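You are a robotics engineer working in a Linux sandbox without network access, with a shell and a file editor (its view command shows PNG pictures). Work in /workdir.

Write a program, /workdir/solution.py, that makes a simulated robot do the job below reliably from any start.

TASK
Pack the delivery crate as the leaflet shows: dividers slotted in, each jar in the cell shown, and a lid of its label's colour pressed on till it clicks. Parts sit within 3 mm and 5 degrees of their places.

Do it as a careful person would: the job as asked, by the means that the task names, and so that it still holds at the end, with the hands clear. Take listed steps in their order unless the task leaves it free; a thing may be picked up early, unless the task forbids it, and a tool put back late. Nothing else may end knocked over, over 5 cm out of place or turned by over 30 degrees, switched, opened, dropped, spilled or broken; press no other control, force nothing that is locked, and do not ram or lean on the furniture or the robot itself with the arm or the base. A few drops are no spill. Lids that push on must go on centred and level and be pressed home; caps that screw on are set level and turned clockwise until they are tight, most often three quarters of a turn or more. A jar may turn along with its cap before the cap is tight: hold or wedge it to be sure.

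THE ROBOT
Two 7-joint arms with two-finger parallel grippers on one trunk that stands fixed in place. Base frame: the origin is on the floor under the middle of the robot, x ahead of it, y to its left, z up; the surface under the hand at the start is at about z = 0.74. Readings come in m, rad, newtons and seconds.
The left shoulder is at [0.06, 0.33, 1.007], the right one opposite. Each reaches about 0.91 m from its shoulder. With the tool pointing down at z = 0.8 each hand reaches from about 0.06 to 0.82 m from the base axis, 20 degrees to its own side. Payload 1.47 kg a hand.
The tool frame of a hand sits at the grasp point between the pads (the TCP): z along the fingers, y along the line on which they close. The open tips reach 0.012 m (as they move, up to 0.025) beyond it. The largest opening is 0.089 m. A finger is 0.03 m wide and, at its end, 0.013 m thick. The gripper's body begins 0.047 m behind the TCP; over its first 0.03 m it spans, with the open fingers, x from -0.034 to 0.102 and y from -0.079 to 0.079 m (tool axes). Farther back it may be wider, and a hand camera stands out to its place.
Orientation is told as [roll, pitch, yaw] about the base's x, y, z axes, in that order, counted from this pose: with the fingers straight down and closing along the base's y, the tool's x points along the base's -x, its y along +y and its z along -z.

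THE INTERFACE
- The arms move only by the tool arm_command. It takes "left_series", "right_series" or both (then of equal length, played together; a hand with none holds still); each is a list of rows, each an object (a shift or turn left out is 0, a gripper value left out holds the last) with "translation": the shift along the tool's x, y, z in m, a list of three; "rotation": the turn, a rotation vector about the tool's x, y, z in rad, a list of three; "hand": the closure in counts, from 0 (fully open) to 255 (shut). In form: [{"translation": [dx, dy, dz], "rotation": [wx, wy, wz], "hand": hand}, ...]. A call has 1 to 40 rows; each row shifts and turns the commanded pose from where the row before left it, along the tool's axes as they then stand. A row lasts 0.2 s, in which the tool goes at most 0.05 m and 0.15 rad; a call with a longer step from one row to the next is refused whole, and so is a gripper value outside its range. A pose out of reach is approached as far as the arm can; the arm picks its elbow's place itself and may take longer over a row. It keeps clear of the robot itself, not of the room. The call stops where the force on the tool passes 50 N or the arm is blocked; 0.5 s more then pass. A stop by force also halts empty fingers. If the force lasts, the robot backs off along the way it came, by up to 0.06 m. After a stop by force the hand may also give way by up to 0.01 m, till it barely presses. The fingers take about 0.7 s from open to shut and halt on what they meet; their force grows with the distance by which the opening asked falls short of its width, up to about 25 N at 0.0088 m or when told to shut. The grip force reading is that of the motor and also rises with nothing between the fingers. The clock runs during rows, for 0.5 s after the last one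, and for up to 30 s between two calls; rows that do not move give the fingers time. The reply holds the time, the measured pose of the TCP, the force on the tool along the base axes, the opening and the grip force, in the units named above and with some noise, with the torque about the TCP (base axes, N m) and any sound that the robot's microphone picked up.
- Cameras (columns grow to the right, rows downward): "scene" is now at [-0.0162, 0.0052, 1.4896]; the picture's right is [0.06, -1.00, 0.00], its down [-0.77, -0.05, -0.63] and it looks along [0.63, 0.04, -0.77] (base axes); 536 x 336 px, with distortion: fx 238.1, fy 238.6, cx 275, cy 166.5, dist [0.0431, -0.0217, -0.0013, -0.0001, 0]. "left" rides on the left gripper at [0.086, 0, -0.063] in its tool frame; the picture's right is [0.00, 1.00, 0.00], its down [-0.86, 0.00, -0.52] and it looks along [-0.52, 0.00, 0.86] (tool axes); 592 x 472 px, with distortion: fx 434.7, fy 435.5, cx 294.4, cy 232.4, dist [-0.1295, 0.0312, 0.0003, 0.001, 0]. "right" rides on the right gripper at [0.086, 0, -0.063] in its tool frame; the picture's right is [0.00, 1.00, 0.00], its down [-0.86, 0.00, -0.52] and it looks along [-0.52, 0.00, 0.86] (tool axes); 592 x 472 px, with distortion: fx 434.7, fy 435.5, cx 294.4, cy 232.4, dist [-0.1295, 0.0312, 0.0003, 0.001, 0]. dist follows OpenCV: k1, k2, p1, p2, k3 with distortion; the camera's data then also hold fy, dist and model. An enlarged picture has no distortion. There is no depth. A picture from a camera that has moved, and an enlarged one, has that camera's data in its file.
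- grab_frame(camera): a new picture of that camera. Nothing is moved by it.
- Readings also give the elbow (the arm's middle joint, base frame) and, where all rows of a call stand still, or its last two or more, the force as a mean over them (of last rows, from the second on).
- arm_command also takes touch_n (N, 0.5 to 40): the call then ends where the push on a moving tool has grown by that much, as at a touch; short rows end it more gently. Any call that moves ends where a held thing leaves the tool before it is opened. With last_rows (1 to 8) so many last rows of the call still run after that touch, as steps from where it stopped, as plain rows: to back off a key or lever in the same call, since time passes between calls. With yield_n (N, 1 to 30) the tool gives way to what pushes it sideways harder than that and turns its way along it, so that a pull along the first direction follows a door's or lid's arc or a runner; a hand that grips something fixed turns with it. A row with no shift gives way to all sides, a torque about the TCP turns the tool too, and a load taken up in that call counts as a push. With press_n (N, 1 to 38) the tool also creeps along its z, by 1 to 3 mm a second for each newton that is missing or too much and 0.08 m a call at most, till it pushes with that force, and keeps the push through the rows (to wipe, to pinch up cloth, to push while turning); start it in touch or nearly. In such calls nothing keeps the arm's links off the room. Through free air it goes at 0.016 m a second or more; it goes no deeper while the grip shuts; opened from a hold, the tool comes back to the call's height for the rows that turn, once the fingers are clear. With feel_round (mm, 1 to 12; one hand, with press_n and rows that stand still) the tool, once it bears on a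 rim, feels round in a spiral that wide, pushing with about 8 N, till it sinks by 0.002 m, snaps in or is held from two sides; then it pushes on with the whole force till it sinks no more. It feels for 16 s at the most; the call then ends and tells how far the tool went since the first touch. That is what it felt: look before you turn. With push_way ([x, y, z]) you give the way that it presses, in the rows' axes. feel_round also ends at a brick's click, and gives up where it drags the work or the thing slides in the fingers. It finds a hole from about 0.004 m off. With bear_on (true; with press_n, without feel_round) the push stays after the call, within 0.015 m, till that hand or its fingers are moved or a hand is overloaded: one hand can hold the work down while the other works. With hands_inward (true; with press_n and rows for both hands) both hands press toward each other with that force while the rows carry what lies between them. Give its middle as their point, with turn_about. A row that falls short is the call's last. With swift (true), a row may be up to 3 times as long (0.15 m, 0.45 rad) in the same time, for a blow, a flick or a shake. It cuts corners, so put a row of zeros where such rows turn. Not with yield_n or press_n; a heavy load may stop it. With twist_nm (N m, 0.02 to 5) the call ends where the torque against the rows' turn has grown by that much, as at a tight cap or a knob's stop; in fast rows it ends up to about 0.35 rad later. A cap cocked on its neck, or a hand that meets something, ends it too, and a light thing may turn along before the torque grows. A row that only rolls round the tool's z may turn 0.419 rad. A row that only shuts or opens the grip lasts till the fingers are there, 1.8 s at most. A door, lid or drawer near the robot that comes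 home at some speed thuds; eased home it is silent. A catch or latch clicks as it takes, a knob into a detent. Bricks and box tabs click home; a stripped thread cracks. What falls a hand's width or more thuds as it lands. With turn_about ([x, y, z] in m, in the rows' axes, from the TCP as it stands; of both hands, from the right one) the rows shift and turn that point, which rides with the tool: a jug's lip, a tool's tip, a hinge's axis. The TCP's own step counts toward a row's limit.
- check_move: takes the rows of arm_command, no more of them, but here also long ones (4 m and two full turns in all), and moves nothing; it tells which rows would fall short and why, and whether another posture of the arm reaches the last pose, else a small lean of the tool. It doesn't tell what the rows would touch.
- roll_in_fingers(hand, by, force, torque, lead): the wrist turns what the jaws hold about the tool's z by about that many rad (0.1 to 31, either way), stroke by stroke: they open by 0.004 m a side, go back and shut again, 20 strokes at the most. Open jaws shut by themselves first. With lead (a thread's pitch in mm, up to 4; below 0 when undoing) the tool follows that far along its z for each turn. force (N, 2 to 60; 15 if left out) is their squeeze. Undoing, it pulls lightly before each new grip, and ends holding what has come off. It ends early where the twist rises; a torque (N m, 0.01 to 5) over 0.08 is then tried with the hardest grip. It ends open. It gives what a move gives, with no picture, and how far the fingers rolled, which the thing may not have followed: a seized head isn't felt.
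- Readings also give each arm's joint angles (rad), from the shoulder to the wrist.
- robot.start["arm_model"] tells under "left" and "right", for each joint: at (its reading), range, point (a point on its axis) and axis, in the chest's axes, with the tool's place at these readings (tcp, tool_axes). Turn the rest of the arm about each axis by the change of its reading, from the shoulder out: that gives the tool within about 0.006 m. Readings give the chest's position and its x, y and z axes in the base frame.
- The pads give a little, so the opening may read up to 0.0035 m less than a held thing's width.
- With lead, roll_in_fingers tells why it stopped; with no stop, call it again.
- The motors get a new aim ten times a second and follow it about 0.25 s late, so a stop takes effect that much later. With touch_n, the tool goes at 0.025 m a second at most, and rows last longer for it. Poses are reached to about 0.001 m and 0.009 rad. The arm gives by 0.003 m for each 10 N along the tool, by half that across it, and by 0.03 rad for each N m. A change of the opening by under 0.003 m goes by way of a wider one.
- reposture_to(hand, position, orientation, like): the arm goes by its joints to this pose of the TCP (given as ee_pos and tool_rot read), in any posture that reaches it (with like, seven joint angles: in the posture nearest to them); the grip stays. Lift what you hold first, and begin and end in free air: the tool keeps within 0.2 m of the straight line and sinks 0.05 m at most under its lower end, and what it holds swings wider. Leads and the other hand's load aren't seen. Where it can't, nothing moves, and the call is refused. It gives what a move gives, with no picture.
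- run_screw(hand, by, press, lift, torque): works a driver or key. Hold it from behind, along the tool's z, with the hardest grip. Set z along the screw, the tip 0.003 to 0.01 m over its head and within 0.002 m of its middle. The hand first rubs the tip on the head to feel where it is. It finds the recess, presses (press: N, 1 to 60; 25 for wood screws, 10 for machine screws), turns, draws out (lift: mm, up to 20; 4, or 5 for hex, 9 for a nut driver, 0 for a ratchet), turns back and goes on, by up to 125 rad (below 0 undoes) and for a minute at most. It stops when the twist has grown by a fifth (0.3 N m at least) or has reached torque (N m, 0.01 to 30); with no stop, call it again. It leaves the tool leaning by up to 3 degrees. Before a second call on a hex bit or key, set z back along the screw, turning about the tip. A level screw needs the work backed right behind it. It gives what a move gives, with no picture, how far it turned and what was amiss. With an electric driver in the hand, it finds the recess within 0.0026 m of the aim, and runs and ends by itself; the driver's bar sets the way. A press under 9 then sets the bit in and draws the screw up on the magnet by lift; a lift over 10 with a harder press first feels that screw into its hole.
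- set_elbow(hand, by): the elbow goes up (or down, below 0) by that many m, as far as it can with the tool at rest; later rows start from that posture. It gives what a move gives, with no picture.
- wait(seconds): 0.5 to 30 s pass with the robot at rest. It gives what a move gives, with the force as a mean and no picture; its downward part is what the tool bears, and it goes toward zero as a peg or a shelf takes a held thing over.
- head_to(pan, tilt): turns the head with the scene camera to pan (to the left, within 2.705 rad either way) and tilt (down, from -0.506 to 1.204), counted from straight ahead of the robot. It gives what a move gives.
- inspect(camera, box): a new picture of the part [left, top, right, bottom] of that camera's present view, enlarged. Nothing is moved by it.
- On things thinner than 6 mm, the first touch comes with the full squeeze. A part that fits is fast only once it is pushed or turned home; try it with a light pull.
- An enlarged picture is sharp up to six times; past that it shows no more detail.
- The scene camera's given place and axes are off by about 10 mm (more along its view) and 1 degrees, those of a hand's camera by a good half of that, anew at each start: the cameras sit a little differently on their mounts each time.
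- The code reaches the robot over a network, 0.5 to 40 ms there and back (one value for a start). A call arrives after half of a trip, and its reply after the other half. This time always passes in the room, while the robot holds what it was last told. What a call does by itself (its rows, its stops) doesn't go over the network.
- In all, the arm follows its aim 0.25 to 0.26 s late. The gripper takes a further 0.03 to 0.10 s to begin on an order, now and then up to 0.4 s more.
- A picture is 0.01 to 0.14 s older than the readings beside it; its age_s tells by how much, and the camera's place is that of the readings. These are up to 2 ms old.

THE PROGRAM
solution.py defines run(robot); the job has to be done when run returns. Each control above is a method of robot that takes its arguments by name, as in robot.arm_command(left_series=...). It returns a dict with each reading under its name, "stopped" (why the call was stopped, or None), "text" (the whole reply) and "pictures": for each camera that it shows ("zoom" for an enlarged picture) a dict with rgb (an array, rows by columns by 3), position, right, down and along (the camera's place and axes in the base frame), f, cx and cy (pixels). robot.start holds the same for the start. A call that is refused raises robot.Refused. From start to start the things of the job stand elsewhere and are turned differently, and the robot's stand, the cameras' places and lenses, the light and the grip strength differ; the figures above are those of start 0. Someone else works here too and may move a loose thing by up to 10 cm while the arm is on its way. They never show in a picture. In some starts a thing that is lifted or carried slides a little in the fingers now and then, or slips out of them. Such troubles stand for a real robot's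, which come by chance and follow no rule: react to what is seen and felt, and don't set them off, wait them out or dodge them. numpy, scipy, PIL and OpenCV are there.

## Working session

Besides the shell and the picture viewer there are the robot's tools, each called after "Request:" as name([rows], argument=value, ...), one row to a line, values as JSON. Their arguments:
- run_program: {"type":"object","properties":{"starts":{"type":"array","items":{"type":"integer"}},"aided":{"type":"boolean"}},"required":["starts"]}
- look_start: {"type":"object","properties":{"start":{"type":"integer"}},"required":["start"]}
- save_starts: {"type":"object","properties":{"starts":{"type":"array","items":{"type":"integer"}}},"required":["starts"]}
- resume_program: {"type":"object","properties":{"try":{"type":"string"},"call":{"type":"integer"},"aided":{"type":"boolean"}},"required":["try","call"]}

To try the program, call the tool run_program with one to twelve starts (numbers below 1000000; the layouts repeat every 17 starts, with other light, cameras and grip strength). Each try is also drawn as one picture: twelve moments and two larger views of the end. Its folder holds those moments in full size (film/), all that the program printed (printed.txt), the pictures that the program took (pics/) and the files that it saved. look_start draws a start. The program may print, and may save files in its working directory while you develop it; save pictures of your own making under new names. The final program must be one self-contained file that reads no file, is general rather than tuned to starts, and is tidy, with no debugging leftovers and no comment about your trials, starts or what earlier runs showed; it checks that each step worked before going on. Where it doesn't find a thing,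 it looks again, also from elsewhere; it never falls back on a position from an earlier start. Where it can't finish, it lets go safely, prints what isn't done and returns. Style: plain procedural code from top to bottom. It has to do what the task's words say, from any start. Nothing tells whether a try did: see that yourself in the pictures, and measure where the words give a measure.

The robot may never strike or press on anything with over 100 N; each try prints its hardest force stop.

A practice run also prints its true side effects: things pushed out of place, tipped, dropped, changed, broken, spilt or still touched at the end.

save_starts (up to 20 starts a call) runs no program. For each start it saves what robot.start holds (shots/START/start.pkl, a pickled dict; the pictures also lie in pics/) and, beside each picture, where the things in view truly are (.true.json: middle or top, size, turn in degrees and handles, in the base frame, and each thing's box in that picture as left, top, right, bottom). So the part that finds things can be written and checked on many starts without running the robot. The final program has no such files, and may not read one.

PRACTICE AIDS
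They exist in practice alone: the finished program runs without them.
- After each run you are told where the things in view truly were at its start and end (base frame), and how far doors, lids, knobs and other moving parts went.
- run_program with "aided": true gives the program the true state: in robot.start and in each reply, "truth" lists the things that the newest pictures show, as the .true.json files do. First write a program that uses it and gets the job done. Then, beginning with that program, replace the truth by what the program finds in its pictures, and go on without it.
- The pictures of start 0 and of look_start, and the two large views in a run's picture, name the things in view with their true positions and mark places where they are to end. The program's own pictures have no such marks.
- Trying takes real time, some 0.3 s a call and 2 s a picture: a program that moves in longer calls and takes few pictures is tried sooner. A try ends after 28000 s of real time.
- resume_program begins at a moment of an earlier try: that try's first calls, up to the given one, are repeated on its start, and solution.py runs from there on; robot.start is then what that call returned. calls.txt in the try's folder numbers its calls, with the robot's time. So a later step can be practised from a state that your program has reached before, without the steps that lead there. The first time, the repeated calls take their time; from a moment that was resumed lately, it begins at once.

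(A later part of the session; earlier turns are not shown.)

```bash
cd /workdir && cat src/60_track.py src/62_stray.py src/65_survey.py
```

```text
# ---------------------------------------------------------------- keeping track of things
# A thing is a dict with its kind and pose, its colour if it has one, and its place in the crate once it is packed.
# A part that has fallen or is not where it was is marked as astray.

def things_of(*kinds):
    return [thing for thing in known["things"] if thing["kind"] in kinds]


def loose(kind, colour=None):
    return [thing for thing in things_of(kind) if thing.get("colour") == colour and "place" not in thing]


def is_held(thing):
    return known["held"] is not None and known["held"]["thing"] is thing


def boxes_of(thing):
    return [] if thing.get("astray") else KINDS[thing["kind"]]["boxes"](held_pose() if is_held(thing) else thing["pose"])


def solids(near, skip=None):
    """The boxes of the known things round a pose, which may hide what is there."""
    return [one for thing in known["things"] if thing is not skip and (near is None or is_held(thing) or apart(thing["pose"], near) < 0.2)
            for one in boxes_of(thing)]


def move_crate(pose):
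    """Notes the crate's new pose; what is packed goes with it."""
    change = pose @ inverse(known["crate"]["pose"])
    for thing in known["things"]:
        if thing is known["crate"] or "place" in thing:
            thing["pose"] = change @ thing["pose"]


def refit_crate(views):
    """Follows a small shift of the crate; the views must show it about where it was."""
    crate = known["crate"]
    blockers = solids(crate["pose"], crate)
    start = best_match(views, "wood", crate_shape, crate["pose"], around(crate["pose"], 0.012, 0.002), blockers)
    pose, shares = refit(views, "wood", crate_shape, start, ON_TABLE, blockers, (6, 4, 2, 1.5))
    log('  crate', diff(pose, crate["pose"])[[0, 1, 5]], np.array(shares))  #dev
    if max(shares) < 0.55:
        raise Trouble("the crate is not where it was")
    move_crate(pose)


def seek_crate(view):
    """Finds the crate again, wherever it has been moved."""
    try:
        refit_crate([view])
    except Trouble:
        pose, before = find_crate(view)[0], known["crate"]["pose"]
        move_crate(pose @ flat(0, 0, 0, 0 if pose[:3, 0] @ before[:3, 0] > 0 else np.pi))
        log('  CRATE NOW', six(known["crate"]["pose"]))  #dev
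        refit_crate([view])


def refit_trays(views):
    """Measures the trays' rims more finely where the views show enough of them."""
    for tray in things_of("tray"):
        pose, shares = refit(views, "glass", tray_shape, tray["pose"], ON_TABLE, solids(None), (8, 4, 2, 1.5))
        if max(shares) > 0.5:
            log('  tray', diff(pose, tray["pose"])[[0, 1, 5]], np.array(shares))  #dev
            tray["pose"] = pose


def refit_thing(views, thing, search=0.012):
    """Measures a standing part; the views must show it about where it was."""
    kind, pose, packed = thing["kind"], thing["pose"], "place" in thing
    name, shape, blockers = thing.get("colour", "any"), KINDS[kind]["shape"], solids(pose, thing)
    if kind in ROUND:
        if packed and kind == "jar":
            # In the crate's shade the shiny label loses its colour.
            name, shape = "glass", jar_shape
        tilt = 0.05 if kind == "lid" and not packed else 1e-4
        spread = [0.004, 0.004, 1e-4 if packed else 0.002, tilt, tilt, 1e-4]
        pose = best_match(views, name, shape, pose, around(pose, search, search / 14), blockers, 1.2 if name == "glass" else 2.5)
    else:
        spread = [0.002, 0.002, 0.0002, 0.003, 0.004 if packed else 0.001, 0.01]
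    pose, shares = refit(views, name, shape, pose, spread, blockers, (2, 1.5, 1.5) if name == "glass" else (6, 4, 2, 1.5))
    log('  thing', kind, diff(pose, thing["pose"]), np.array(shares), 'z %.1f' % (pose[2, 3] * 1e3))  #dev
    if max(shares) < (0.3 if kind == "jar" else 0.5 if kind == "lid" or views[0]["camera"] in SIDE else 0.72):
        raise Trouble(f"the {kind} is not where it was")
    thing["pose"] = pose


def refit_held(views):
    """Measures how the held thing sits in the fingers, between which it may have slid or swung."""
    held = known["held"]
    thing, tool = held["thing"], tool_of(held["hand"])
    pose, pads = tool @ held["hold"], tool @ frame(UP * 0.012)
    name, shape, blockers = thing.get("colour", "any"), KINDS[thing["kind"]]["shape"], solids(pose, thing)
    spread = [0.003, 0.0003, 0.003, 0.002, 0.03, 0.003]
    best = refit(views, name, shape, pose, spread, blockers, (8, 4, 2, 1.5), pads)
    if min(best[1]) < 0.7:
        steps = np.arange(-0.014, 0.0141, 0.001)
        slid = [pads @ frame((x, 0, z), rot((0, turn, 0))) @ inverse(pads) @ pose
                for x in steps for z in steps for turn in np.arange(-20, 21, 2) * DEG]
        other = refit(views, name, shape, best_match(views, name, shape, pose, slid, blockers, 2.0), spread, blockers, about=pads)
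        log('  slid?', six(inverse(pose) @ other[0]), np.array(other[1]), 'against', np.array(best[1]))  #dev
        if np.mean(other[1]) > np.mean(best[1]) + 0.05:
            best = other
    log('  held', six(inverse(pose) @ best[0]), np.array(best[1]))  #dev
    if max(best[1]) < 0.3:
        raise Trouble(f"the {thing['kind']} cannot be made out in the fingers")
    held["hold"] = inverse(tool) @ best[0]


def misplacement(thing):
    """How far a packed thing is from its place, and by what angle it is tilted or turned."""
    miss = inverse(known["crate"]["pose"] @ thing["place"]) @ thing["pose"]
    turn = 0 if thing["kind"] in ROUND else abs(wrap(yaw_of(miss), np.pi))
    return np.linalg.norm(miss[:3, 3]), max(tilt_of(miss), turn)


def note_rack(view):
    """Follows the rack and the dividers that stand in it; one that does not is astray."""
    rack = things_of("rack")[0]
    waiting = [thing for kind in DIVIDERS for thing in loose(kind) if not thing.get("astray")]
    if waiting:
        first = waiting[0]
        shape, others = KINDS[first["kind"]]["shape"], solids(first["pose"], first)
        if refit([view], "any", shape, first["pose"], ON_TABLE, others)[1][0] < 0.72:
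            moves = [pose @ inverse(rack["pose"]) for pose in around(rack["pose"], 0.11, 0.002, np.arange(-6, 7, 3) * DEG)]
            scores = sum(match_scores([view], "any", KINDS[thing["kind"]]["shape"], thing["pose"], moves @ thing["pose"],
                                      solids(thing["pose"], thing), 1.0) for thing in waiting)
            log('  rack moved?', six(moves[scores.argmax()]), scores.max() / len(waiting))  #dev
            if len(waiting) > 1 and scores.max() > 0.5 * len(waiting):
                for thing in waiting + [rack]:
                    thing["pose"] = moves[scores.argmax()] @ thing["pose"]
    for thing in waiting:
        try:
            refit_thing([view], thing)
        except Trouble:
            thing["astray"] = True


def note_round(views):
    """Notes the loose jars and lids that the views show standing, in place of those known before."""
    before = [thing for thing in things_of(*ROUND) if "place" not in thing and not thing.get("astray")]
    known["things"] = [thing for thing in known["things"] if not any(thing is old for old in before)]
    crate = known["crate"]["pose"]
    blockers = solids(None) + [box(crate, (-CRATE_L / 2, -CRATE_W / 2, 0), (CRATE_L / 2, CRATE_W / 2, CRATE_FLOOR + 0.002))]
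    for kind, least in (("lid", 0.7), ("jar", 0.35)):
        found = [entry for entry in find_round(views, kind, TABLE + TRAY_FLOOR / 2, blockers) if entry[0] > least]
        # One that is where it was comes before one that is new.
        found.sort(key=lambda entry: not any(apart(entry[2], old["pose"]) < 0.012 for old in before))
        for score, colour, pose in found:
            same = [thing for thing in things_of(kind) if thing["colour"] == colour]
            log('  found', kind, colour, '%.2f' % score, six(pose)[:2], len(same))  #dev
            if len(same) < 2 and all(apart(pose, thing["pose"]) > 0.04 for thing in things_of(*ROUND) if not thing.get("astray")):
                known["things"].append({"kind": kind, "colour": colour, "pose": pose})


# ---------------------------------------------------------------- finding a part that has gone astray

def covered(view, boxes):
    """Which pixels the boxes cover."""
    mask, eye = np.zeros(view["rgb"].shape[:2], np.uint8), eye_of(view)
    for one in boxes:
        corners = points_in([one], 10)
        if apply(inverse(eye), corners)[:, 2].min() > 0.01:
            cv2.fillConvexPoly(mask, cv2.convexHull(project(view, corners).round().astype(np.int32)), 1)
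    return cv2.dilate(mask, np.ones((5, 5))) > 0


def evidence(view, thing):
    """How much each pixel's colour speaks for a part being there, from -1 to 1. Where other things are, it says little."""
    colour = thing.get("colour")
    if colour is None:
        image = (channel(view, "board") - 0.25) / 0.2
    else:
        image = (channel(view, colour + " tint") - (0.12 if colour in ("red", "yellow") else 0.05)) / 0.03
    image = image.clip(-1, 1)
    for other in known["things"]:
        if other is not thing:
            alike = other["kind"] in ("leaflet", "jar") or (other["kind"] != "crate" and other.get("colour") == colour)
            cover = covered(view, boxes_of(other))
            image[cover] = image[cover].clip(-0.3, 0.2 if alike else 1)
    image[covered(view, hands_in(view))] = 0
    return image


def stray_places(views, thing):
    """The places on the table where the views show a patch of a part's colour that no known thing accounts for."""
    places, face = [], np.prod(sorted(KINDS[thing["kind"]]["size"])[1:])
    for view in views:
        patches = cv2.morphologyEx((evidence(view, thing) > 0.5).astype(np.uint8), cv2.MORPH_OPEN, np.ones((3, 3)))
        _, _, stats, middles = cv2.connectedComponentsWithStats(cv2.morphologyEx(patches, cv2.MORPH_CLOSE, np.ones((7, 7))))
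        for area, place in zip(stats[1:, 4], on_level(view, middles, TABLE + 0.03)[1:]):
            area = area * np.sum((place - eye_of(view)[:3, 3]) ** 2) / view["focal"].prod()
            if 0.06 * face < area < 1.5 * face and 0.33 < place[0] < 0.95 and abs(place[1]) < 0.68:
                places.append(flat(*place[:2], TABLE))
    return places


def skin_of(kind):
    """Points on a part's coloured surface, counted from its middle, and their outward normals scaled by area."""
    length, _, high = KINDS[kind]["size"]
    if kind in DIVIDERS:
        grid = level_grid((0.007 - length / 2, 0.0035 - high / 2), (length / 2, high / 2), 0.007, 0)[:, ::2].reshape(-1, 3)
        faces = [(grid[:, [0, 2, 1]] + (0, s * THICK / 2, 0), (0, s * 0.014 * 0.007, 0)) for s in (-1, 1)]
        faces += [(grid[:int(length / 0.014 + 0.5)] * (1, 0, 0) + s * UP * high / 2, s * UP * 0.014 * THICK) for s in (-1, 1)]
    else:
        ring = arc(1, 0, 0, 2 * np.pi, 0, 0, 21)[1:, :3]
        levels, deep = (np.linspace(BAND_LOW, BAND_HIGH, 9)[1::2], 0.0075) if kind == "jar" else ([LID_H / 2], LID_H)
        faces = [(ring * length / 2 + UP * (z - high / 2), ring * deep * length * np.pi / 20) for z in levels]
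        if kind == "lid":
            faces += [(ring * LID_R * share ** 0.5 + s * UP * high / 2, s * UP * np.pi * LID_R ** 2 / 40)
                      for share in (0.25, 0.75) for s in (-1, 1)]
    return np.vstack([points for points, _ in faces]), np.vstack([np.broadcast_to(normal, points.shape) for points, normal in faces])


def rough_pose(views, thing):
    """The pose, any way round, in which a part covers most of its colour: the best of a crowd of guesses that narrows down."""
    points, normals = skin_of(thing["kind"])
    images, chance = [evidence(view, thing) for view in views], np.random.default_rng(0)
    places = chance.uniform((-0.06, -0.06, 0), (0.06, 0.06, 0.1), (6000, 3)) + (*thing["pose"][:2, 3], TABLE)
    turns = Rotation.random(len(places), chance)
    for spread in np.geomspace(0.012, 0.0006, 14):
        axes, score = turns.as_matrix(), 0
        skin = points @ axes.transpose(0, 2, 1) + places[:, None]
        for view, image in zip(views, images):
            shown = (np.einsum("kij,ki->kj", axes, unit(eye_of(view)[:3, 3] - places)) @ normals.T).clip(0)
            pixels = project(view, skin)
            score += (shown * in_picture(view, pixels) * sample(cv2.GaussianBlur(image, (0, 0), 400 * spread), pixels)).sum(1)
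        best = np.argsort(-score + (skin[..., 2].min(1) < TABLE - 0.004))[:100]
        chosen, stir = np.repeat(best, 12), spread * (np.arange(1200) % 12 > 0)[:, None]
        places = places[chosen] + stir * chance.normal(size=(1200, 3))
        turns = Rotation.from_rotvec(30 * stir * chance.normal(size=(1200, 3))) * turns[chosen]
    return frame(places[0], turns[0].as_matrix()) @ frame(-UP * KINDS[thing["kind"]]["size"][2] / 2)


def find_stray(views, thing):
    """Measures a part that lies any way round near its last pose."""
    kind, rough = thing["kind"], rough_pose(views, thing)
    name, shape, blockers = thing.get("colour", "any"), KINDS[kind]["shape"], solids(rough, thing)
    middle = frame(UP * (ROUND[kind]["seen"] if kind in ROUND else HIGH / 2))
    tries = []
    for turn in (0, np.pi):
        pose = rough @ middle @ frame(axes=rot((turn, 0, 0))) @ inverse(middle)
        pose, shares = refit(views, name, shape, pose, [0.003] * 3 + [0.1] * 3, blockers, (8, 6, 4, 2, 1.5), pose @ middle)
        # Which end is up shows in a divider's notches, a jar's rim and a lid's hollow.
        if kind == "lid":
            sign = match_scores(views, "wood", hollow_shape, pose, [pose], blockers, 2.0)[0] + (0.35 if pose[2, 2] > 0 else 0)
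        elif kind == "jar":
            sign = match_scores(views, "glass", jar_shape, pose, [pose], blockers, 1.2)[0]
        else:
            sign = np.mean(shares)
        log('  stray', kind, six(pose), np.array(shares), '%.2f' % sign)  #dev
        tries.append((sign, np.mean(shares), pose))
    _, share, pose = max(tries, key=lambda one: one[0])
    if share < 0.3:
        raise Trouble(f"the {kind} is not to be found")
    thing["pose"] = pose


# ---------------------------------------------------------------- looking round

def middle_zoom(robot, y=0.0):
    return zoom(robot, (0.33, y - 0.27, TABLE), (0.80, y + 0.27, TABLE + 0.04))


def side_zoom(robot, hand):
    return zoom(robot, (0.38, -SIDE[hand] * 0.06, TABLE), (0.95, SIDE[hand] * 0.65, TABLE + 0.06))


def close_zoom(robot, pose):
    return zoom(robot, pose[:3, 3] - (0.12, 0.165, 0), pose[:3, 3] + (0.1, 0.165, 0.12))


def crate_zoom(robot):
    return close_zoom(robot, known["crate"]["pose"])


def look_from(robot, hand, tool):
    """The picture of an empty hand's camera from a tool pose."""
    if known["reading"][hand + "_width"] < WIDE_OPEN - 0.005:
        set_opening(robot, hand, WIDE_OPEN)
    travel(robot, hand, tool)
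    return look(robot, hand)


def measure_crate(robot, attempt):
    """Finds the crate and which way it faces, and sets the cameras right by looking at it from several sides."""
    known['tag'] = 'zc'  #dev
    aside = (0, -0.12, 0.12)[attempt % 3]
    first = middle_zoom(robot, aside)
    crate, share = find_crate(first)
    if share < 0.6:
        raise Trouble("the crate is not in sight")
    views = []
    known['tag'] = 'cal'  #dev
    for hand in SIDE:
        for yaw, lean, distance, x, y in ((90, 0, 0.33, 0, 0.03), (180, 0, 0.28, 0.045, -0.03), (180, 0, 0.28, -0.045, 0.03),
                                          (270, 0, 0.33, 0, 0), (200, 30, 0.27, 0, 0)):
            tool = viewpoint(hand, crate[:3, 3] + (x, SIDE[hand] * y, CRATE_H), yaw, lean, distance)
            while stretch(hand, tool) > 0.635:
                tool = shifted(tool, (-0.007, SIDE[hand] * 0.007, 0))
            views.append(look_from(robot, hand, tool))
        park(robot, hand)
    known['tag'] = 'zc'  #dev
    views.append(middle_zoom(robot, aside))
    before, share = match_crate(first, crate, 0.012)
    if refit(views[-1:], "wood", crate_shape, before, [1e-4] * 6, reaches=(1.5,))[1][0] < 0.8 * share:
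        raise Trouble("the crate was moved while it was being measured")
    crate, shares = calibrate(views, crate)
    log('cal', six(crate), np.array(shares))  #dev
    if np.median(shares) < 0.7:
        raise Trouble("the cameras do not agree about the crate")
    known["crate"]["pose"] = max((crate, crate @ flat(0, 0, 0, np.pi)), key=lambda pose: dots_on_front(views, pose))
    log('dots', dots_on_front(views, crate), dots_on_front(views, crate @ flat(0, 0, 0, np.pi)))  #dev


def read_leaflet(robot, attempt):
    """Reads from the leaflet's plan which colour goes into which cell."""
    known['tag'] = 'zf'  #dev
    if attempt == 0:
        found = find_plan(zoom(robot, (0.80, -0.30, TABLE), (0.98, 0.26, 0.98)))
    else:
        hand = "right" if attempt % 2 else "left"
        found = find_plan(look_from(robot, hand, viewpoint(hand, np.array([0.86, 0.05 * attempt - 0.15, 0.78]), 170, 52, 0.33)))
        park(robot, hand)
    if found is None:
        raise Trouble("the leaflet's plan cannot be read")
    known["plan"] = found[0]
    known["things"].append({"kind": "leaflet", "pose": found[1]})
    log('plan', found[0], six(found[1]))  #dev


def find_dividers(robot, attempt):
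    """Finds the four dividers in their rack."""
    known['tag'] = 'zc'  #dev
    rack, share = find_rack(middle_zoom(robot, known["crate"]["pose"][1, 3] + (0, -0.12, 0.12)[attempt % 3]))
    log('rack', six(rack), share)  #dev
    if share < 0.5:
        raise Trouble("the dividers are not in sight")
    known["things"] += [{"kind": kind, "pose": pose} for kind, pose in rack_places(rack) + [("rack", rack)]]


def survey(robot, attempt):
    """Finds the crate, the trays and every loose part anew; with each attempt the hands look from other places."""
    park(robot, *SIDE)
    known['tag'] = 'zc'  #dev
    views = [middle_zoom(robot, known["crate"]["pose"][1, 3])]
    seek_crate(views[0])
    if known["held"]:
        return
    note_rack(views[0])
    known["things"] = [thing for thing in known["things"] if thing["kind"] != "tray"]
    for hand in SIDE:
        known['tag'] = 'zs'  #dev
        views.append(side_zoom(robot, hand))
        tray, share = find_tray(views[-1], hand)
        log('  tray', hand, six(tray), '%.2f' % share)  #dev
        if share > 0.4:
            known["things"].append({"kind": "tray", "pose": tray})
    known['tag'] = 'side'  #dev
    for hand in SIDE:
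        for x, y, yaw, lean in (((0.52, 0.36, 90, 0), (0.70, 0.30, 90, 0)), ((0.50, 0.30, 180, 0), (0.76, 0.25, 170, 50)),
                                ((0.55, 0.25, 270, 0), (0.72, 0.05, 135, 40)))[attempt % 3]:
            views.append(look_from(robot, hand, viewpoint(hand, np.array([x, SIDE[hand] * y, 0.78]), yaw, lean, 0.36)))
        park(robot, hand)
    note_round(views)
    refit_trays(views)
    for thing in known["things"]:
        if thing.get("astray"):
            places = [place for place in stray_places(views, thing) if not tried_at(place)]
            log('  stray places', thing["kind"], *[six(place)[:2] for place in places])  #dev
            thing["pose"] = min(places, key=lambda place: apart(place, thing["pose"]), default=thing["pose"])


def tried_at(pose):
    """How often a part was sought or grasped in vain at a pose."""
    return sum(apart(pose, other) < 0.03 for other in known["tried"])


def examine(robot, hand, thing, yaw):
    """The picture of a standing thing from a hand's camera, which goes to a good place for it."""
    tool = choose_viewpoint(hand, thing, yaw)
    if tool is None:
        raise Trouble(f"the {thing['kind']} is out of reach")
    return look_from(robot, hand, tool)


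def scrutinise(robot, thing):
    """Finds how a stray part lies, by looking at it from all sides that can be reached."""
    target = np.r_[thing["pose"][:2, 3], TABLE + 0.03]
    hand = "left" if target[1] > known["crate"]["pose"][1, 3] else "right"
    park(robot, *SIDE)
    known['tag'] = 'stray'  #dev
    views = [close_zoom(robot, flat(*target[:2], TABLE))]
    for yaw in (45, 125, 205, 285):
        options = [(0.0001 * abs(lean) + 0.0001 * abs(turn), viewpoint(hand, target, yaw + turn, lean, 0.31))
                   for lean in (-8, 10, 35, 60) for turn in (0, -25, 25)]
        tool = best_tool(hand, options, None, WIDE_OPEN, rise=0)[1]
        if tool is not None:
            views.append(look_from(robot, hand, tool))
    refit_trays(views)
    find_stray(views, thing)
```

```bash
cd /workdir && cat src/70_take.py src/75_put.py src/80_run.py dev.py build.sh
```

```text
# ---------------------------------------------------------------- taking parts up

def close_on(robot, hand, thing, tool, width):
    """Shuts the fingers on a part that they were to grip with the tool at a pose, and notes how they hold it."""
    opening = set_opening(robot, hand, 0)
    log('  shut', diff(tool_of(hand), tool)[:3], st(hand))  #dev
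    if not -0.004 < opening - width < 0.0015:
        raise Trouble(f"the fingers did not close on the {thing['kind']}")
    # The pads bring the part to their middle; along them it stays where it was.
    miss = inverse(tool_of(hand)) @ tool
    hold = frame(miss[:3, 3] * (1, 0, 1), rot(rotvec(miss[:3, :3]) * (0, 1, 0))) @ inverse(tool) @ thing["pose"]
    known["held"] = {"hand": hand, "thing": thing, "hold": hold, "width": width, "from": thing["pose"]}


def grip(robot, hand, thing, tool):
    """Closes the fingers on a part that rests somewhere; one that stands gets a last look from just above."""
    width = stance(thing["kind"], thing["pose"])[2][1]
    stands = tilt_of(thing["pose"]) < 6 * DEG
    grasp, up = inverse(upright(thing["pose"])) @ tool, unit(UP - tool[2, 1] * tool[:3, 1])
    log('grasp', thing["kind"], thing.get("colour"), hand, six(tool)[:3], 'lean %.0f yaw %.0f' % (tipping(tool) / DEG, tip_and_yaw(hand, tool)[1] / DEG), 'room %.1f' % (1e3 * clearance(tool, obstacles(tool, thing), to_take(width), width)))  #dev
    travel(robot, hand, shifted(tool, up * 0.045 + UP * (RISE - 0.045)))
    set_opening(robot, hand, to_take(width))
    touched = feel_to(robot, hand, tool[:3, 3] + up * 0.045, 2, 0.005)
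    if stands:
        known['tag'] = 'hover'  #dev
        if not thing.get("astray") and (thing["kind"] != "jar" or tipping(tool) < 25 * DEG):
            refit_thing([look(robot, hand)], thing, 0.006)
        thing["pose"] = upright(thing["pose"])
        tool = thing["pose"] @ grasp
    settle(robot, hand, shifted(tool, up * 0.042), 0.001, 2)
    for short, step in ((0.012, 0.004), (0, 0.0015)):
        touched = touched or feel_to(robot, hand, tool[:3, 3] + up * short, 2, step)
    if touched and (tool_of(hand)[:3, 3] - tool[:3, 3]) @ up > 0.003:
        known["felt"].append(apply(tool_of(hand), [(0, s * (to_take(width) / 2 + 0.007), finger_reach(width)) for s in (-1, 1)]))
        raise Trouble("the fingers met something")
    close_on(robot, hand, thing, tool, width)


def drag(robot, thing):
    """Slides a part that the fingers cannot get round towards open ground, with their shut tips on its top."""
    _, base, size = stance(thing["kind"], thing["pose"])
    top, own = apply(base, UP * size[2]), apply(thing["pose"], KINDS[thing["kind"]]["points"])
    others = obstacles(base, thing)
    others = spatial.KDTree(others[others[:, 2] > own[:, 2].min() + 0.002, :2])
    ways = [0.028 * heading(angle) for angle in np.arange(0, 360, 10) * DEG]
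    way = max(ways, key=lambda way: sum(np.sort(others.query((own + share * way)[:, :2])[0])[:40].mean() for share in (0.3, 0.6, 1)))
    options = [(0.008 * lean, tool_at(top + UP * 0.015 * np.sin(lean), yaw, lean) @ frame(-UP * finger_reach(0)))
               for yaw in np.arange(0, 360, 15) * DEG for lean in (0, 0.3, 0.6)]
    (_, tool), hand = max(((best_tool(hand, options, thing, 0), hand) for hand in SIDE), key=lambda option: option[0][0])
    log('drag', thing["kind"], top, way, hand)  #dev
    if tool is None:
        raise Trouble(f"there is no way to grip the {thing['kind']}")
    travel(robot, hand, shifted(tool, UP * RISE))
    set_opening(robot, hand, 0)
    if not lower(robot, hand, tool[2, 3] + 0.01, 2, 0.005) and lower(robot, hand, tool[2, 3] - 0.02, 3, 0.001):
        play(robot, hand, rest(3) + rows_by(hand, way, 0.002), press_n=4)
        log('  dragged', diff(tool_of(hand), tool), st(hand))  #dev
        thing["pose"] = shifted(thing["pose"], way)
    lift(robot, hand, RISE)


def pick(robot, kind, colour, goal):
    """Lifts a loose part of a kind and colour: a stray one first, else the one that is easiest to put at the goal."""
    def grasp_for(thing):
        merit, hand, tool = choose_grasp(thing, goal)
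        if hand is None:
            merit, hand, tool = choose_grasp(thing)
            merit = max(merit, -0.02) - 0.02
        return merit - 0.03 * tried_at(thing["pose"]), hand, tool

    thing = max(loose(kind, colour), key=lambda thing: 1 if thing.get("astray") else grasp_for(thing)[0])
    known["tried"].append(thing["pose"])
    try:
        for _ in range(4):
            if thing.get("astray"):
                scrutinise(robot, thing)
                known["tried"].clear()
            else:
                known['tag'] = 'view'  #dev
                _, hand, tool = grasp_for(thing)
                hand = hand or ("left" if thing["pose"][1, 3] > 0 else "right")
                view = examine(robot, hand, thing, None if tool is None else tip_and_yaw(hand, tool)[1])
                refit_thing([view], thing, 0.016)
                if kind == "lid":
                    refit_trays([view])
            _, hand, tool = grasp_for(thing)
            if hand is not None:
                break
            drag(robot, thing)
        else:
            raise Trouble(f"there is no way to grip the {kind}")
        grip(robot, hand, thing, tool)
    except Trouble:
        thing["astray"] = True
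        raise
    thing["astray"] = False
    lift(robot, hand, goal_rise(thing["pose"]))


def carry(robot, goal):
    """Carries the held thing to above a goal, and returns the turn with which it is to be set there."""
    tool = choose_placing(goal)
    if tool is None:
        raise Trouble("there is no room for the hand")
    travel(robot, known["held"]["hand"], shifted(tool, UP * goal_rise(goal)))
    return inverse(goal) @ tool @ known["held"]["hold"]


def tool_for(pose):
    """The tool pose at which the held thing has a pose."""
    return pose @ inverse(known["held"]["hold"])


def let_go(robot, place=None):
    """Opens the fingers, notes the thing as packed if it has reached its place, and lifts the hand clear."""
    hand, thing, width = (known["held"][key] for key in ("hand", "thing", "width"))
    thing["pose"], known["held"] = upright(held_pose()), None
    if place is not None:
        thing["place"], thing["pose"][2, 3] = place, TABLE + place[2, 3]
    set_opening(robot, hand, to_leave(width))
    lift(robot, hand, goal_rise(thing["pose"]) + 0.005)


def set_down(robot, tool, doubt):
    """Lowers the held thing till it stands; the ground must be met within the doubt of the tool's height."""
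    hand = known["held"]["hand"]
    early = lower(robot, hand, tool[2, 3] + doubt + 0.002, 2, 0.004)
    if not early:
        settle(robot, hand, shifted(tool, UP * (doubt + 0.002)))
    stands = not early and lower(robot, hand, tool[2, 3] - doubt - 0.004, 3, 0.001)
    log('  down', diff(tool_of(hand), tool), early, stands, st(hand)[-60:])  #dev
    if not stands:
        raise Trouble("it did not come to stand where it should")


def set_aside(robot, goal):
    """Stands the held thing on a free spot of a tray, from where it can be taken to the goal with another grasp."""
    hand, thing = known["held"]["hand"], known["held"]["thing"]
    inner = level_grid((0.04 - TRAY_L / 2, 0.04 - TRAY_W / 2), (TRAY_L / 2 - 0.04, TRAY_W / 2 - 0.04), 0.015, TRAY_FLOOR)
    spots = [frame(place) for tray in things_of("tray") for place in apply(tray["pose"], inner.reshape(-1, 3))]
    rooms = [np.linalg.norm((obstacles(spot, thing) - spot[:3, 3])[:, :2], axis=1).min() for spot in spots]
    for room, spot in sorted(zip(rooms, spots), key=lambda entry: -entry[0] + 0.1 * apart(entry[1], held_pose())):
        thing["pose"] = spot
        if room > 0.04 and not tried_at(spot) and choose_placing(spot) is not None and choose_grasp(thing, goal)[1] is not None:
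            log('aside', six(spot))  #dev
            known["tried"].append(spot)
            set_down(robot, tool_for(spot @ carry(robot, spot)), 0.012)
            known["tried"].clear()
            let_go(robot)
            thing["pose"][2, 3] = spot[2, 3]
            return
    raise Trouble(f"the {hand} hand finds no spot to set the {thing['kind']} down")


def hand_over(robot):
    """Passes the held part to the other hand, so that it hangs the right way up."""
    giver, thing, given = (known["held"][key] for key in ("hand", "thing", "width"))
    taker, width, origin = OTHER[giver], KINDS[thing["kind"]]["size"][1], known["held"]["from"]
    offering, taking = choose_meeting()
    if offering is None:
        raise Trouble(f"the {thing['kind']} cannot be passed to the other hand")
    log('meet', giver, six(offering), six(taking))  #dev
    travel(robot, giver, frame(offering[:3, 3], tool_of(giver)[:3, :3]))
    move(robot, giver, offering, step=0.025)
    grasp = inverse(offering @ known["held"]["hold"]) @ taking
    set_opening(robot, taker, WIDE_OPEN)
    move(robot, taker, taking @ frame(-UP * 0.11))
    known['tag'] = 'meet'  #dev
    refit_held([look(robot, hand) for hand in SIDE])
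    thing["pose"] = held_pose()
    taking = thing["pose"] @ grasp
    set_opening(robot, taker, to_take(width) + 0.004)
    move(robot, taker, taking @ frame(-UP * 0.045), step=0.02)
    settle(robot, taker, taking @ frame(-UP * 0.045), 0.001, 2)
    try:
        if feel_to(robot, taker, taking[:3, 3], 2, 0.003):
            raise Trouble("the hands met")
        close_on(robot, taker, thing, taking, width)
    finally:
        leaving = giver if holds(taker) else taker
        set_opening(robot, leaving, to_take(given if holds(taker) else width))
        move(robot, leaving, tool_of(leaving) @ frame(-UP * 0.1), step=0.01)
        park(robot, leaving)
    known["held"]["from"] = origin


# ---------------------------------------------------------------- putting parts in their places

def slot_in(robot, place, again):
    """Lowers the held divider into its slots; where it catches, it is measured again and tried a little aside."""
    hand, thing, crate = known["held"]["hand"], known["held"]["thing"], known["crate"]
    along = 0.0
    for attempt, aside in enumerate((0, 0, 0.0005, -0.0005, 0.001, -0.001)):
        if attempt or again:
            # Over the crate's far half the scene camera sees it side-on.
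            show = shifted(crate["pose"], (0.03, 0, 0.06))
            lower(robot, hand, tool_for(show @ carry(robot, show))[2, 3], 2, 0.005)
            known['tag'] = 'faceon'  #dev
            refit_held([look(robot, hand), crate_zoom(robot)])
            lift(robot, hand, 0.05)
        turn = carry(robot, crate["pose"] @ place)
        entry = (CRATE_H - CRATE_FLOOR if thing["kind"] == "long divider" else HIGH) + 0.0025
        feel_to(robot, hand, tool_for(crate["pose"] @ place @ turn)[:3, 3] + UP * (entry + 0.008), 2, 0.005)
        known['tag'] = 'over'  #dev
        refit_crate([look(robot, hand), crate_zoom(robot)])
        # A short divider has to meet the long one's notch as well as its own slots.
        towards = sum(((inverse(crate["pose"]) @ other["pose"])[:3, 3] * (0.4, 0.4, 0)
                       for other in things_of("long divider") if other is not thing), np.zeros(3))
        tool = tool_for(crate["pose"] @ shifted(place, towards.clip(-0.0004, 0.0004)) @ turn @ frame((along, aside, 0)))
        settle(robot, hand, shifted(tool, UP * entry))
        log('  try', along, aside, diff(tool_of(hand), tool))  #dev
        for height, force in ((0.038, 2), (0.024, 2.5), (0.016, 2.5), (0.005, 4)):
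            caught = all(lower(robot, hand, tool[2, 3] + height, force, 0.0012) for _ in range(2))
            play(robot, hand, rest(4))
            twist = known["reading"][hand + "_torque"] @ held_pose()[:3, 1]
            log('   at', height, diff(tool_of(hand), tool)[:3], caught, '%.2f' % twist, st(hand)[10:45])  #dev
            if caught or abs(twist) > 0.12:
                along += 0.0005 * np.sign(twist) * (abs(twist) > 0.12)
                break
        else:
            stands = lower(robot, hand, tool[2, 3] - 0.012, 6, 0.001)
            log('   floor', diff(tool_of(hand), tool)[:3], stands)  #dev
            if stands and tool_of(hand)[2, 3] < tool[2, 3] + 0.003:
                return let_go(robot, place)
        lift(robot, hand, tool[2, 3] + 0.1 - tool_of(hand)[2, 3])
    raise Trouble("the divider did not go into its slots")


def stand_in(robot, place):
    """Stands the held jar in the middle of its cell."""
    hand, crate = known["held"]["hand"], known["crate"]
    turn = carry(robot, crate["pose"] @ place)
    known['tag'] = 'over'  #dev
    views = [crate_zoom(robot), look(robot, hand)]
    refit_held(views)
    refit_crate(views)
    tool = tool_for(crate["pose"] @ place @ turn)
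    settle(robot, hand, shifted(tool, UP * 0.09), 0.001, 2)
    set_down(robot, tool, 0.005)
    let_go(robot, place)


def press_on(robot, place):
    """Sets the held lid level on the middle of its jar and presses it home."""
    hand, jar, seat = known["held"]["hand"], jar_under(place), frame(UP * LID_SEAT)
    turn = carry(robot, jar["pose"] @ seat)
    known['tag'] = 'over'  #dev
    views = [look(robot, hand), crate_zoom(robot)]
    refit_held(views[:1])
    refit_crate(views)
    refit_thing(views, jar, 0.007)
    tool = tool_for(jar["pose"] @ seat @ turn)
    settle(robot, hand, shifted(tool, UP * 0.03), 0.001, 1)
    if lower(robot, hand, tool[2, 3] + 0.017, 2, 0.003):
        raise Trouble("something is in the lid's way")
    settle(robot, hand, shifted(tool, UP * 0.016))
    known["heard"] = ""
    for force in (2, 12, 24):
        lower(robot, hand, tool[2, 3] - 0.012, 4 if "snap" in known["heard"] else force, 0.001)
        log('  press', force, diff(tool_of(hand), tool), st(hand)[-60:])  #dev
        if force > 2 and "snap" in known["heard"]:
            return let_go(robot, place)
        if tool_of(hand)[2, 3] > tool[2, 3] + 0.006:
            break
    raise Trouble("the lid did not click")


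def jar_under(place):
    return next(jar for jar in things_of("jar") if "place" in jar and apart(jar["place"], place) < 0.01)


def confirm(robot, hand, thing):
    """Measures a packed part in its place; a jar that is not well within its limits is eased over."""
    for last in (False, False, True):
        known['tag'] = 'after'  #dev
        views = [examine(robot, hand, thing, tip_and_yaw(hand, tool_of(hand))[1]), crate_zoom(robot)]
        refit_crate(views)
        refit_thing(views, thing)
        far, angle = misplacement(thing)
        log('PLACED', thing["kind"], thing.get("colour"), six(inverse(known["crate"]["pose"] @ thing["place"]) @ thing["pose"])[:5], '%.1f %.1f' % (far * 1e3, angle / DEG))  #dev
        if far < (0.003 if last or thing["kind"] in DIVIDERS else 0.002) and angle < 3 * DEG:
            return
        goal = known["crate"]["pose"] @ thing["place"]
        _, hand, tool = choose_grasp(thing, goal)
        if last or hand is None or thing["kind"] in DIVIDERS:
            break
        grip(robot, hand, thing, tool)
        lift(robot, hand, 0.005)
        set_down(robot, tool_for(flat(*goal[:3, 3], yaw_of(held_pose()))), 0.003)
        let_go(robot, thing["place"])
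    raise Trouble(f"the {thing['kind']} does not sit in its place")


# ---------------------------------------------------------------- the job

def back_off(robot):
    """After a step that failed, opens empty fingers that are shut and lifts the hands over everything."""
    for hand in SIDE:
        lowest = apply(held_pose(), KINDS[known["held"]["thing"]["kind"]]["points"])[:, 2].min() if holds(hand) else tool_of(hand)[2, 3] - 0.025
        if not holds(hand) and known["reading"][hand + "_grip_force"] > 10:
            set_opening(robot, hand, known["reading"][hand + "_width"] + 0.012)
        if lowest < TABLE + RISE - 0.01:
            lift(robot, hand, TABLE + RISE - lowest)


def keep_trying(robot, step, tries):
    """Does a step till it works; it is told how often it has failed."""
    for attempt in range(tries):
        try:
            if attempt:
                back_off(robot)
            return step(robot, attempt)
        except Trouble as trouble:
            log('TROUBLE', trouble, known["reading"]["stopped"], known["heard"][-20:])  #dev
            reason = trouble
    raise reason


def fetch(robot, kind, colour, goal):
    """Gets a part into a hand that holds it the right way for putting it at the goal."""
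    for _ in range(5):
        if not known["held"]:
            pick(robot, kind, colour, goal)
        if choose_placing(goal) is not None:
            return
        if tipping(tool_for(goal)) > 70 * DEG:
            hand_over(robot)
        elif kind in ROUND:
            set_aside(robot, goal)
        else:
            break
    raise Trouble("no grasp reaches its place")


def pack(robot, attempt, kind, colour, place):
    """Brings one part to its place in the crate and makes sure that it sits there."""
    thing = next((thing for thing in things_of(kind) if thing.get("place") is place), None)
    if thing is None and not loose(kind, colour) and attempt > 2:
        known["things"].append({"kind": kind, "colour": colour, "pose": known["crate"]["pose"], "astray": True})
    if attempt:
        survey(robot, attempt - 1)
    if thing is None or is_held(thing):
        if not known["held"] and not loose(kind, colour):
            raise Trouble(f"no loose {kind} for it is in sight")
        fetch(robot, kind, colour, known["crate"]["pose"] @ place)
        known["hand"], thing = known["held"]["hand"], known["held"]["thing"]
        if kind in DIVIDERS:
            slot_in(robot, place, attempt > 0)
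        elif kind == "jar" or "place" in thing:
            stand_in(robot, place)
        else:
            press_on(robot, place)
    confirm(robot, known["hand"], thing)
    known.update(tried=[], felt=[])


def leaflet_steps():
    """The parts in the leaflet's order, as (name, kind, colour, place in the crate)."""
    steps = [("the long divider", "long divider", None, flat(0, 0, CRATE_FLOOR))]
    steps += [(f"short divider {k + 1}", "short divider", None, flat((k - 1) * PITCH, 0, CRATE_FLOOR, np.pi / 2)) for k in range(3)]
    for row, name in enumerate(("back", "front")):
        cells = [(known["plan"][4 * row + k], flat((k - 1.5) * PITCH, (0.5 - row) * PITCH, CRATE_FLOOR)) for k in range(4)]
        # Each hand begins with the cell farthest from it: the jars come from the left, the lids from the right.
        cells.sort(key=lambda cell: (known["crate"]["pose"] @ cell[1])[1, 3])
        steps += [(f"the {name} row's {colour} jar", "jar", colour, place) for colour, place in cells]
        steps += [(f"the {name} row's {colour} lid", "lid", colour, shifted(place, UP * LID_SEAT)) for colour, place in cells[::-1]]
    return steps


def check_all(robot, attempt):
    """Looks over the packed crate once more, and sees to every lid that is not plainly in its place."""
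    park(robot, *SIDE)
    known['tag'] = 'end'  #dev
    seek_crate(middle_zoom(robot, known["crate"]["pose"][1, 3]))
    view = crate_zoom(robot)
    refit_crate([view])
    lids = [lid for lid in things_of("lid") if "place" in lid]
    for lid in lids:
        refit_thing([view], lid)
        log('FINAL', lid["colour"], six(inverse(known["crate"]["pose"] @ lid["place"]) @ lid["pose"])[:3])  #dev
    for lid in lids:
        if misplacement(lid)[0] > 0.0022:
            confirm(robot, known["hand"], lid)


def withdraw(robot, attempt):
    """Puts back what is still held and parks both hands."""
    back_off(robot)
    if known["held"]:
        hand, origin = known["held"]["hand"], known["held"]["from"]
        if attempt == 0:
            origin = origin @ carry(robot, origin)
        lower(robot, hand, tool_for(origin)[2, 3] - 0.02, 3, 0.002)
        let_go(robot)
    park(robot, *SIDE)


def run(robot):
    robot = Spy(robot)  #dev
    crate = {"kind": "crate", "pose": np.eye(4)}
    known.update(reading=robot.start, heard="", held=None, hand="right", crate=crate, things=[crate], tried=[], felt=[],
                 offset={hand: np.zeros(6) for hand in SIDE}, mount={camera: np.zeros(6) for camera in ("left", "right", "scene")})
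    for camera in known["mount"]:
        known["scene"] = make_view(robot.start["pictures"][camera], camera, robot.start)
    to_do = ["the dividers", "the jars", "the lids"]
    try:
        keep_trying(robot, withdraw, 2)
        for step in (measure_crate, read_leaflet, find_dividers, survey):
            keep_trying(robot, step, 5)
        steps = leaflet_steps()
        to_do = [step[0] for step in steps] + ["the last check"]
        for _, kind, colour, place in steps:
            checkpoint(len(to_do))  #dev
            keep_trying(robot, functools.partial(pack, kind=kind, colour=colour, place=place), 7)
            to_do.pop(0)
        keep_trying(robot, check_all, 3)
        print("The crate is packed.")
    except Trouble as trouble:
        print(f"Stopped because {trouble}. Not done: {', '.join(to_do)}.")
    finally:  #dev
        dump()  #dev
    try:
        keep_trying(robot, withdraw, 3)
    except Trouble as trouble:
        print(f"The hands are not parked because {trouble}.")
import pickle, time, base64
SHOTS = []; STATES = {}
LOG = open('log.txt', 'w')
NC = [0]; TRUTH = [None]
def log(*a):
    print('%6.1f #%d' % (known['reading']['clock'], NC[0]), *a, file=LOG, flush=True)
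np.set_printoptions(precision=2, suppress=True, linewidth=200)
_mv = make_view
def make_view(picture, camera, reading):
    v = _mv(picture, camera, reading)
    v['n'] = len(SHOTS)
    SHOTS.append((picture, camera, {k: x for k, x in reading.items() if k not in ('pictures', 'text')}, known.get('tag'), snap(), TRUTH[0], NC[0]))
    return v
def snap():
    return pickle.dumps({k: x for k, x in known.items() if k not in ('reading', 'scene', 'robot')})
def checkpoint(name):
    STATES[NC[0]] = (name, snap())
def dump():
    pickle.dump(SHOTS, open('shots.pkl', 'wb')); pickle.dump(STATES, open('states.pkl', 'wb'))
def six(p):
    return np.r_[p[:3, 3] * 1e3, rotvec(p[:3, :3]) / DEG]
def diff(a, b):
    return np.r_[(a[:3, 3] - b[:3, 3]) * 1e3, rotvec(a[:3, :3] @ b[:3, :3].T) / DEG]
TEXT = open('text.txt', 'w')
class Spy:
    def __init__(s, r): s.r = r; s.start = r.start; s.Refused = r.Refused
    def __getattr__(s, n):
        def f(**k):
            NC[0] += 1
            o = getattr(s.r, n)(**k)
            print('#%d' % NC[0], n, {a: (len(b) if 'series' in a else b) for a, b in k.items()}, '\n', o['text'] if n not in ('grab_frame', 'inspect') else '', file=TEXT, flush=True)
            if 'truth' in o and n in ('inspect', 'grab_frame'): TRUTH[0] = o['truth']
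            return o
        return f
def st(h):
    r = known['reading']
    return 'stop=%s F=%s T=%s w=%.1f g=%.0f %s' % (r['stopped'], r.get(h + '_mean force', r[h + '_contact_force']), r[h + '_torque'], r[h + '_width'] * 1e3, r[h + '_grip_force'], {k: x for k, x in r.items() if 'sound' in k or 'felt' in k or 'heard' in k} or '')
#!/bin/sh
# ./build.sh [extra main]  = dev build;  ./build.sh final = without the dev lines
cd /workdir
if [ "$1" = final ]; then cat src/*.py | grep -v '#dev$' > solution.py; else cat src/*.py dev.py $1 > solution.py; fi
python3 -m py_compile solution.py
```

```bash
cd /workdir && ./build.sh && cat lg.sh
```

```text
#!/bin/sh
sed -E 's/stop=stopped in row [0-9]+ \([a-z]+ hand\): //; s/the force on the tool changed by as much as was asked.*tool got/TOUCH/; s/ +/ /g; s/np.float64//g' runs/$1/log.txt
```

Request:
run_program(starts=[51], aided=true)

```text
start 51: the program ran to its end; ended at 1700 s after 800 calls; force stops 0; side effects: none; picture: runs/015_start51/film.png
truly, at the start (base frame, m): delivery crate middle [0.499, -0.06, 0.759], turned -90.0 degrees; long divider middle [0.646, -0.05, 0.767], turned -90.0 degrees; short divider middle [0.682, -0.05, 0.767], turned -90.0 degrees; short divider middle [0.718, -0.05, 0.767], turned -90.0 degrees; short divider middle [0.754, -0.05, 0.767], turned -90.0 degrees; yellow label jar middle [0.735, 0.366, 0.783], turned 79.0 degrees; red label jar middle [0.486, 0.28, 0.783], turned 96.0 degrees; green label jar middle [0.714, 0.077, 0.779], turned -83.0 degrees; blue label jar middle [0.674, 0.471, 0.779], turned -47.0 degrees; green label jar middle [0.61, 0.278, 0.783], turned 160.0 degrees; yellow label jar middle [0.7, 0.265, 0.783], turned -65.0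 degrees; blue label jar middle [0.71, 0.186, 0.783], turned -95.0 degrees; red label jar middle [0.455, 0.449, 0.779], turned 95.0 degrees; yellow jar lid middle [0.471, -0.337, 0.751], turned -179.0 degrees; red jar lid middle [0.702, -0.188, 0.747], turned 75.0 degrees; green jar lid middle [0.626, -0.301, 0.751], turned -6.0 degrees
truly, at the end (base frame, m): delivery crate middle [0.499, -0.059, 0.759], turned -90.0 degrees; long divider middle [0.498, -0.059, 0.769], turned -90.0 degrees; short divider middle [0.499, 0.011, 0.769], turned 180.0 degrees; short divider middle [0.499, -0.06, 0.769], turned 180.0 degrees; short divider middle [0.498, -0.129, 0.769], turned -180.0 degrees; yellow label jar middle [0.463, -0.025, 0.787], turned 169.0 degrees; red label jar middle [0.464, -0.164, 0.787], turned 104.0 degrees; green label jar middle [0.464, 0.05, 0.787], turned -172.0 degrees; blue label jar middle [0.532, -0.163, 0.787], turned -48.0 degrees; green label jar middle [0.532, -0.093, 0.787], turned 161.0 degrees; yellow label jar middle [0.533, 0.046, 0.787], turned -64.0 degrees; blue label jar middle [0.464, -0.093, 0.787], turned -95.0 degrees; red label jar middle [0.534, -0.023, 0.787], turned 96.0 degrees; yellow jar lid middle [0.533, 0.046, 0.822], turned 144.0 degrees; red jar lid middle [0.534, -0.023, 0.822], turned 67.0 degrees; green jar lid middle [0.532, -0.093, 0.822], turned 9.0 degrees
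Stopped because the right hand finds no spot to set the lid down. Not done: the front row's blue lid, the front row's red lid, the last check.
```

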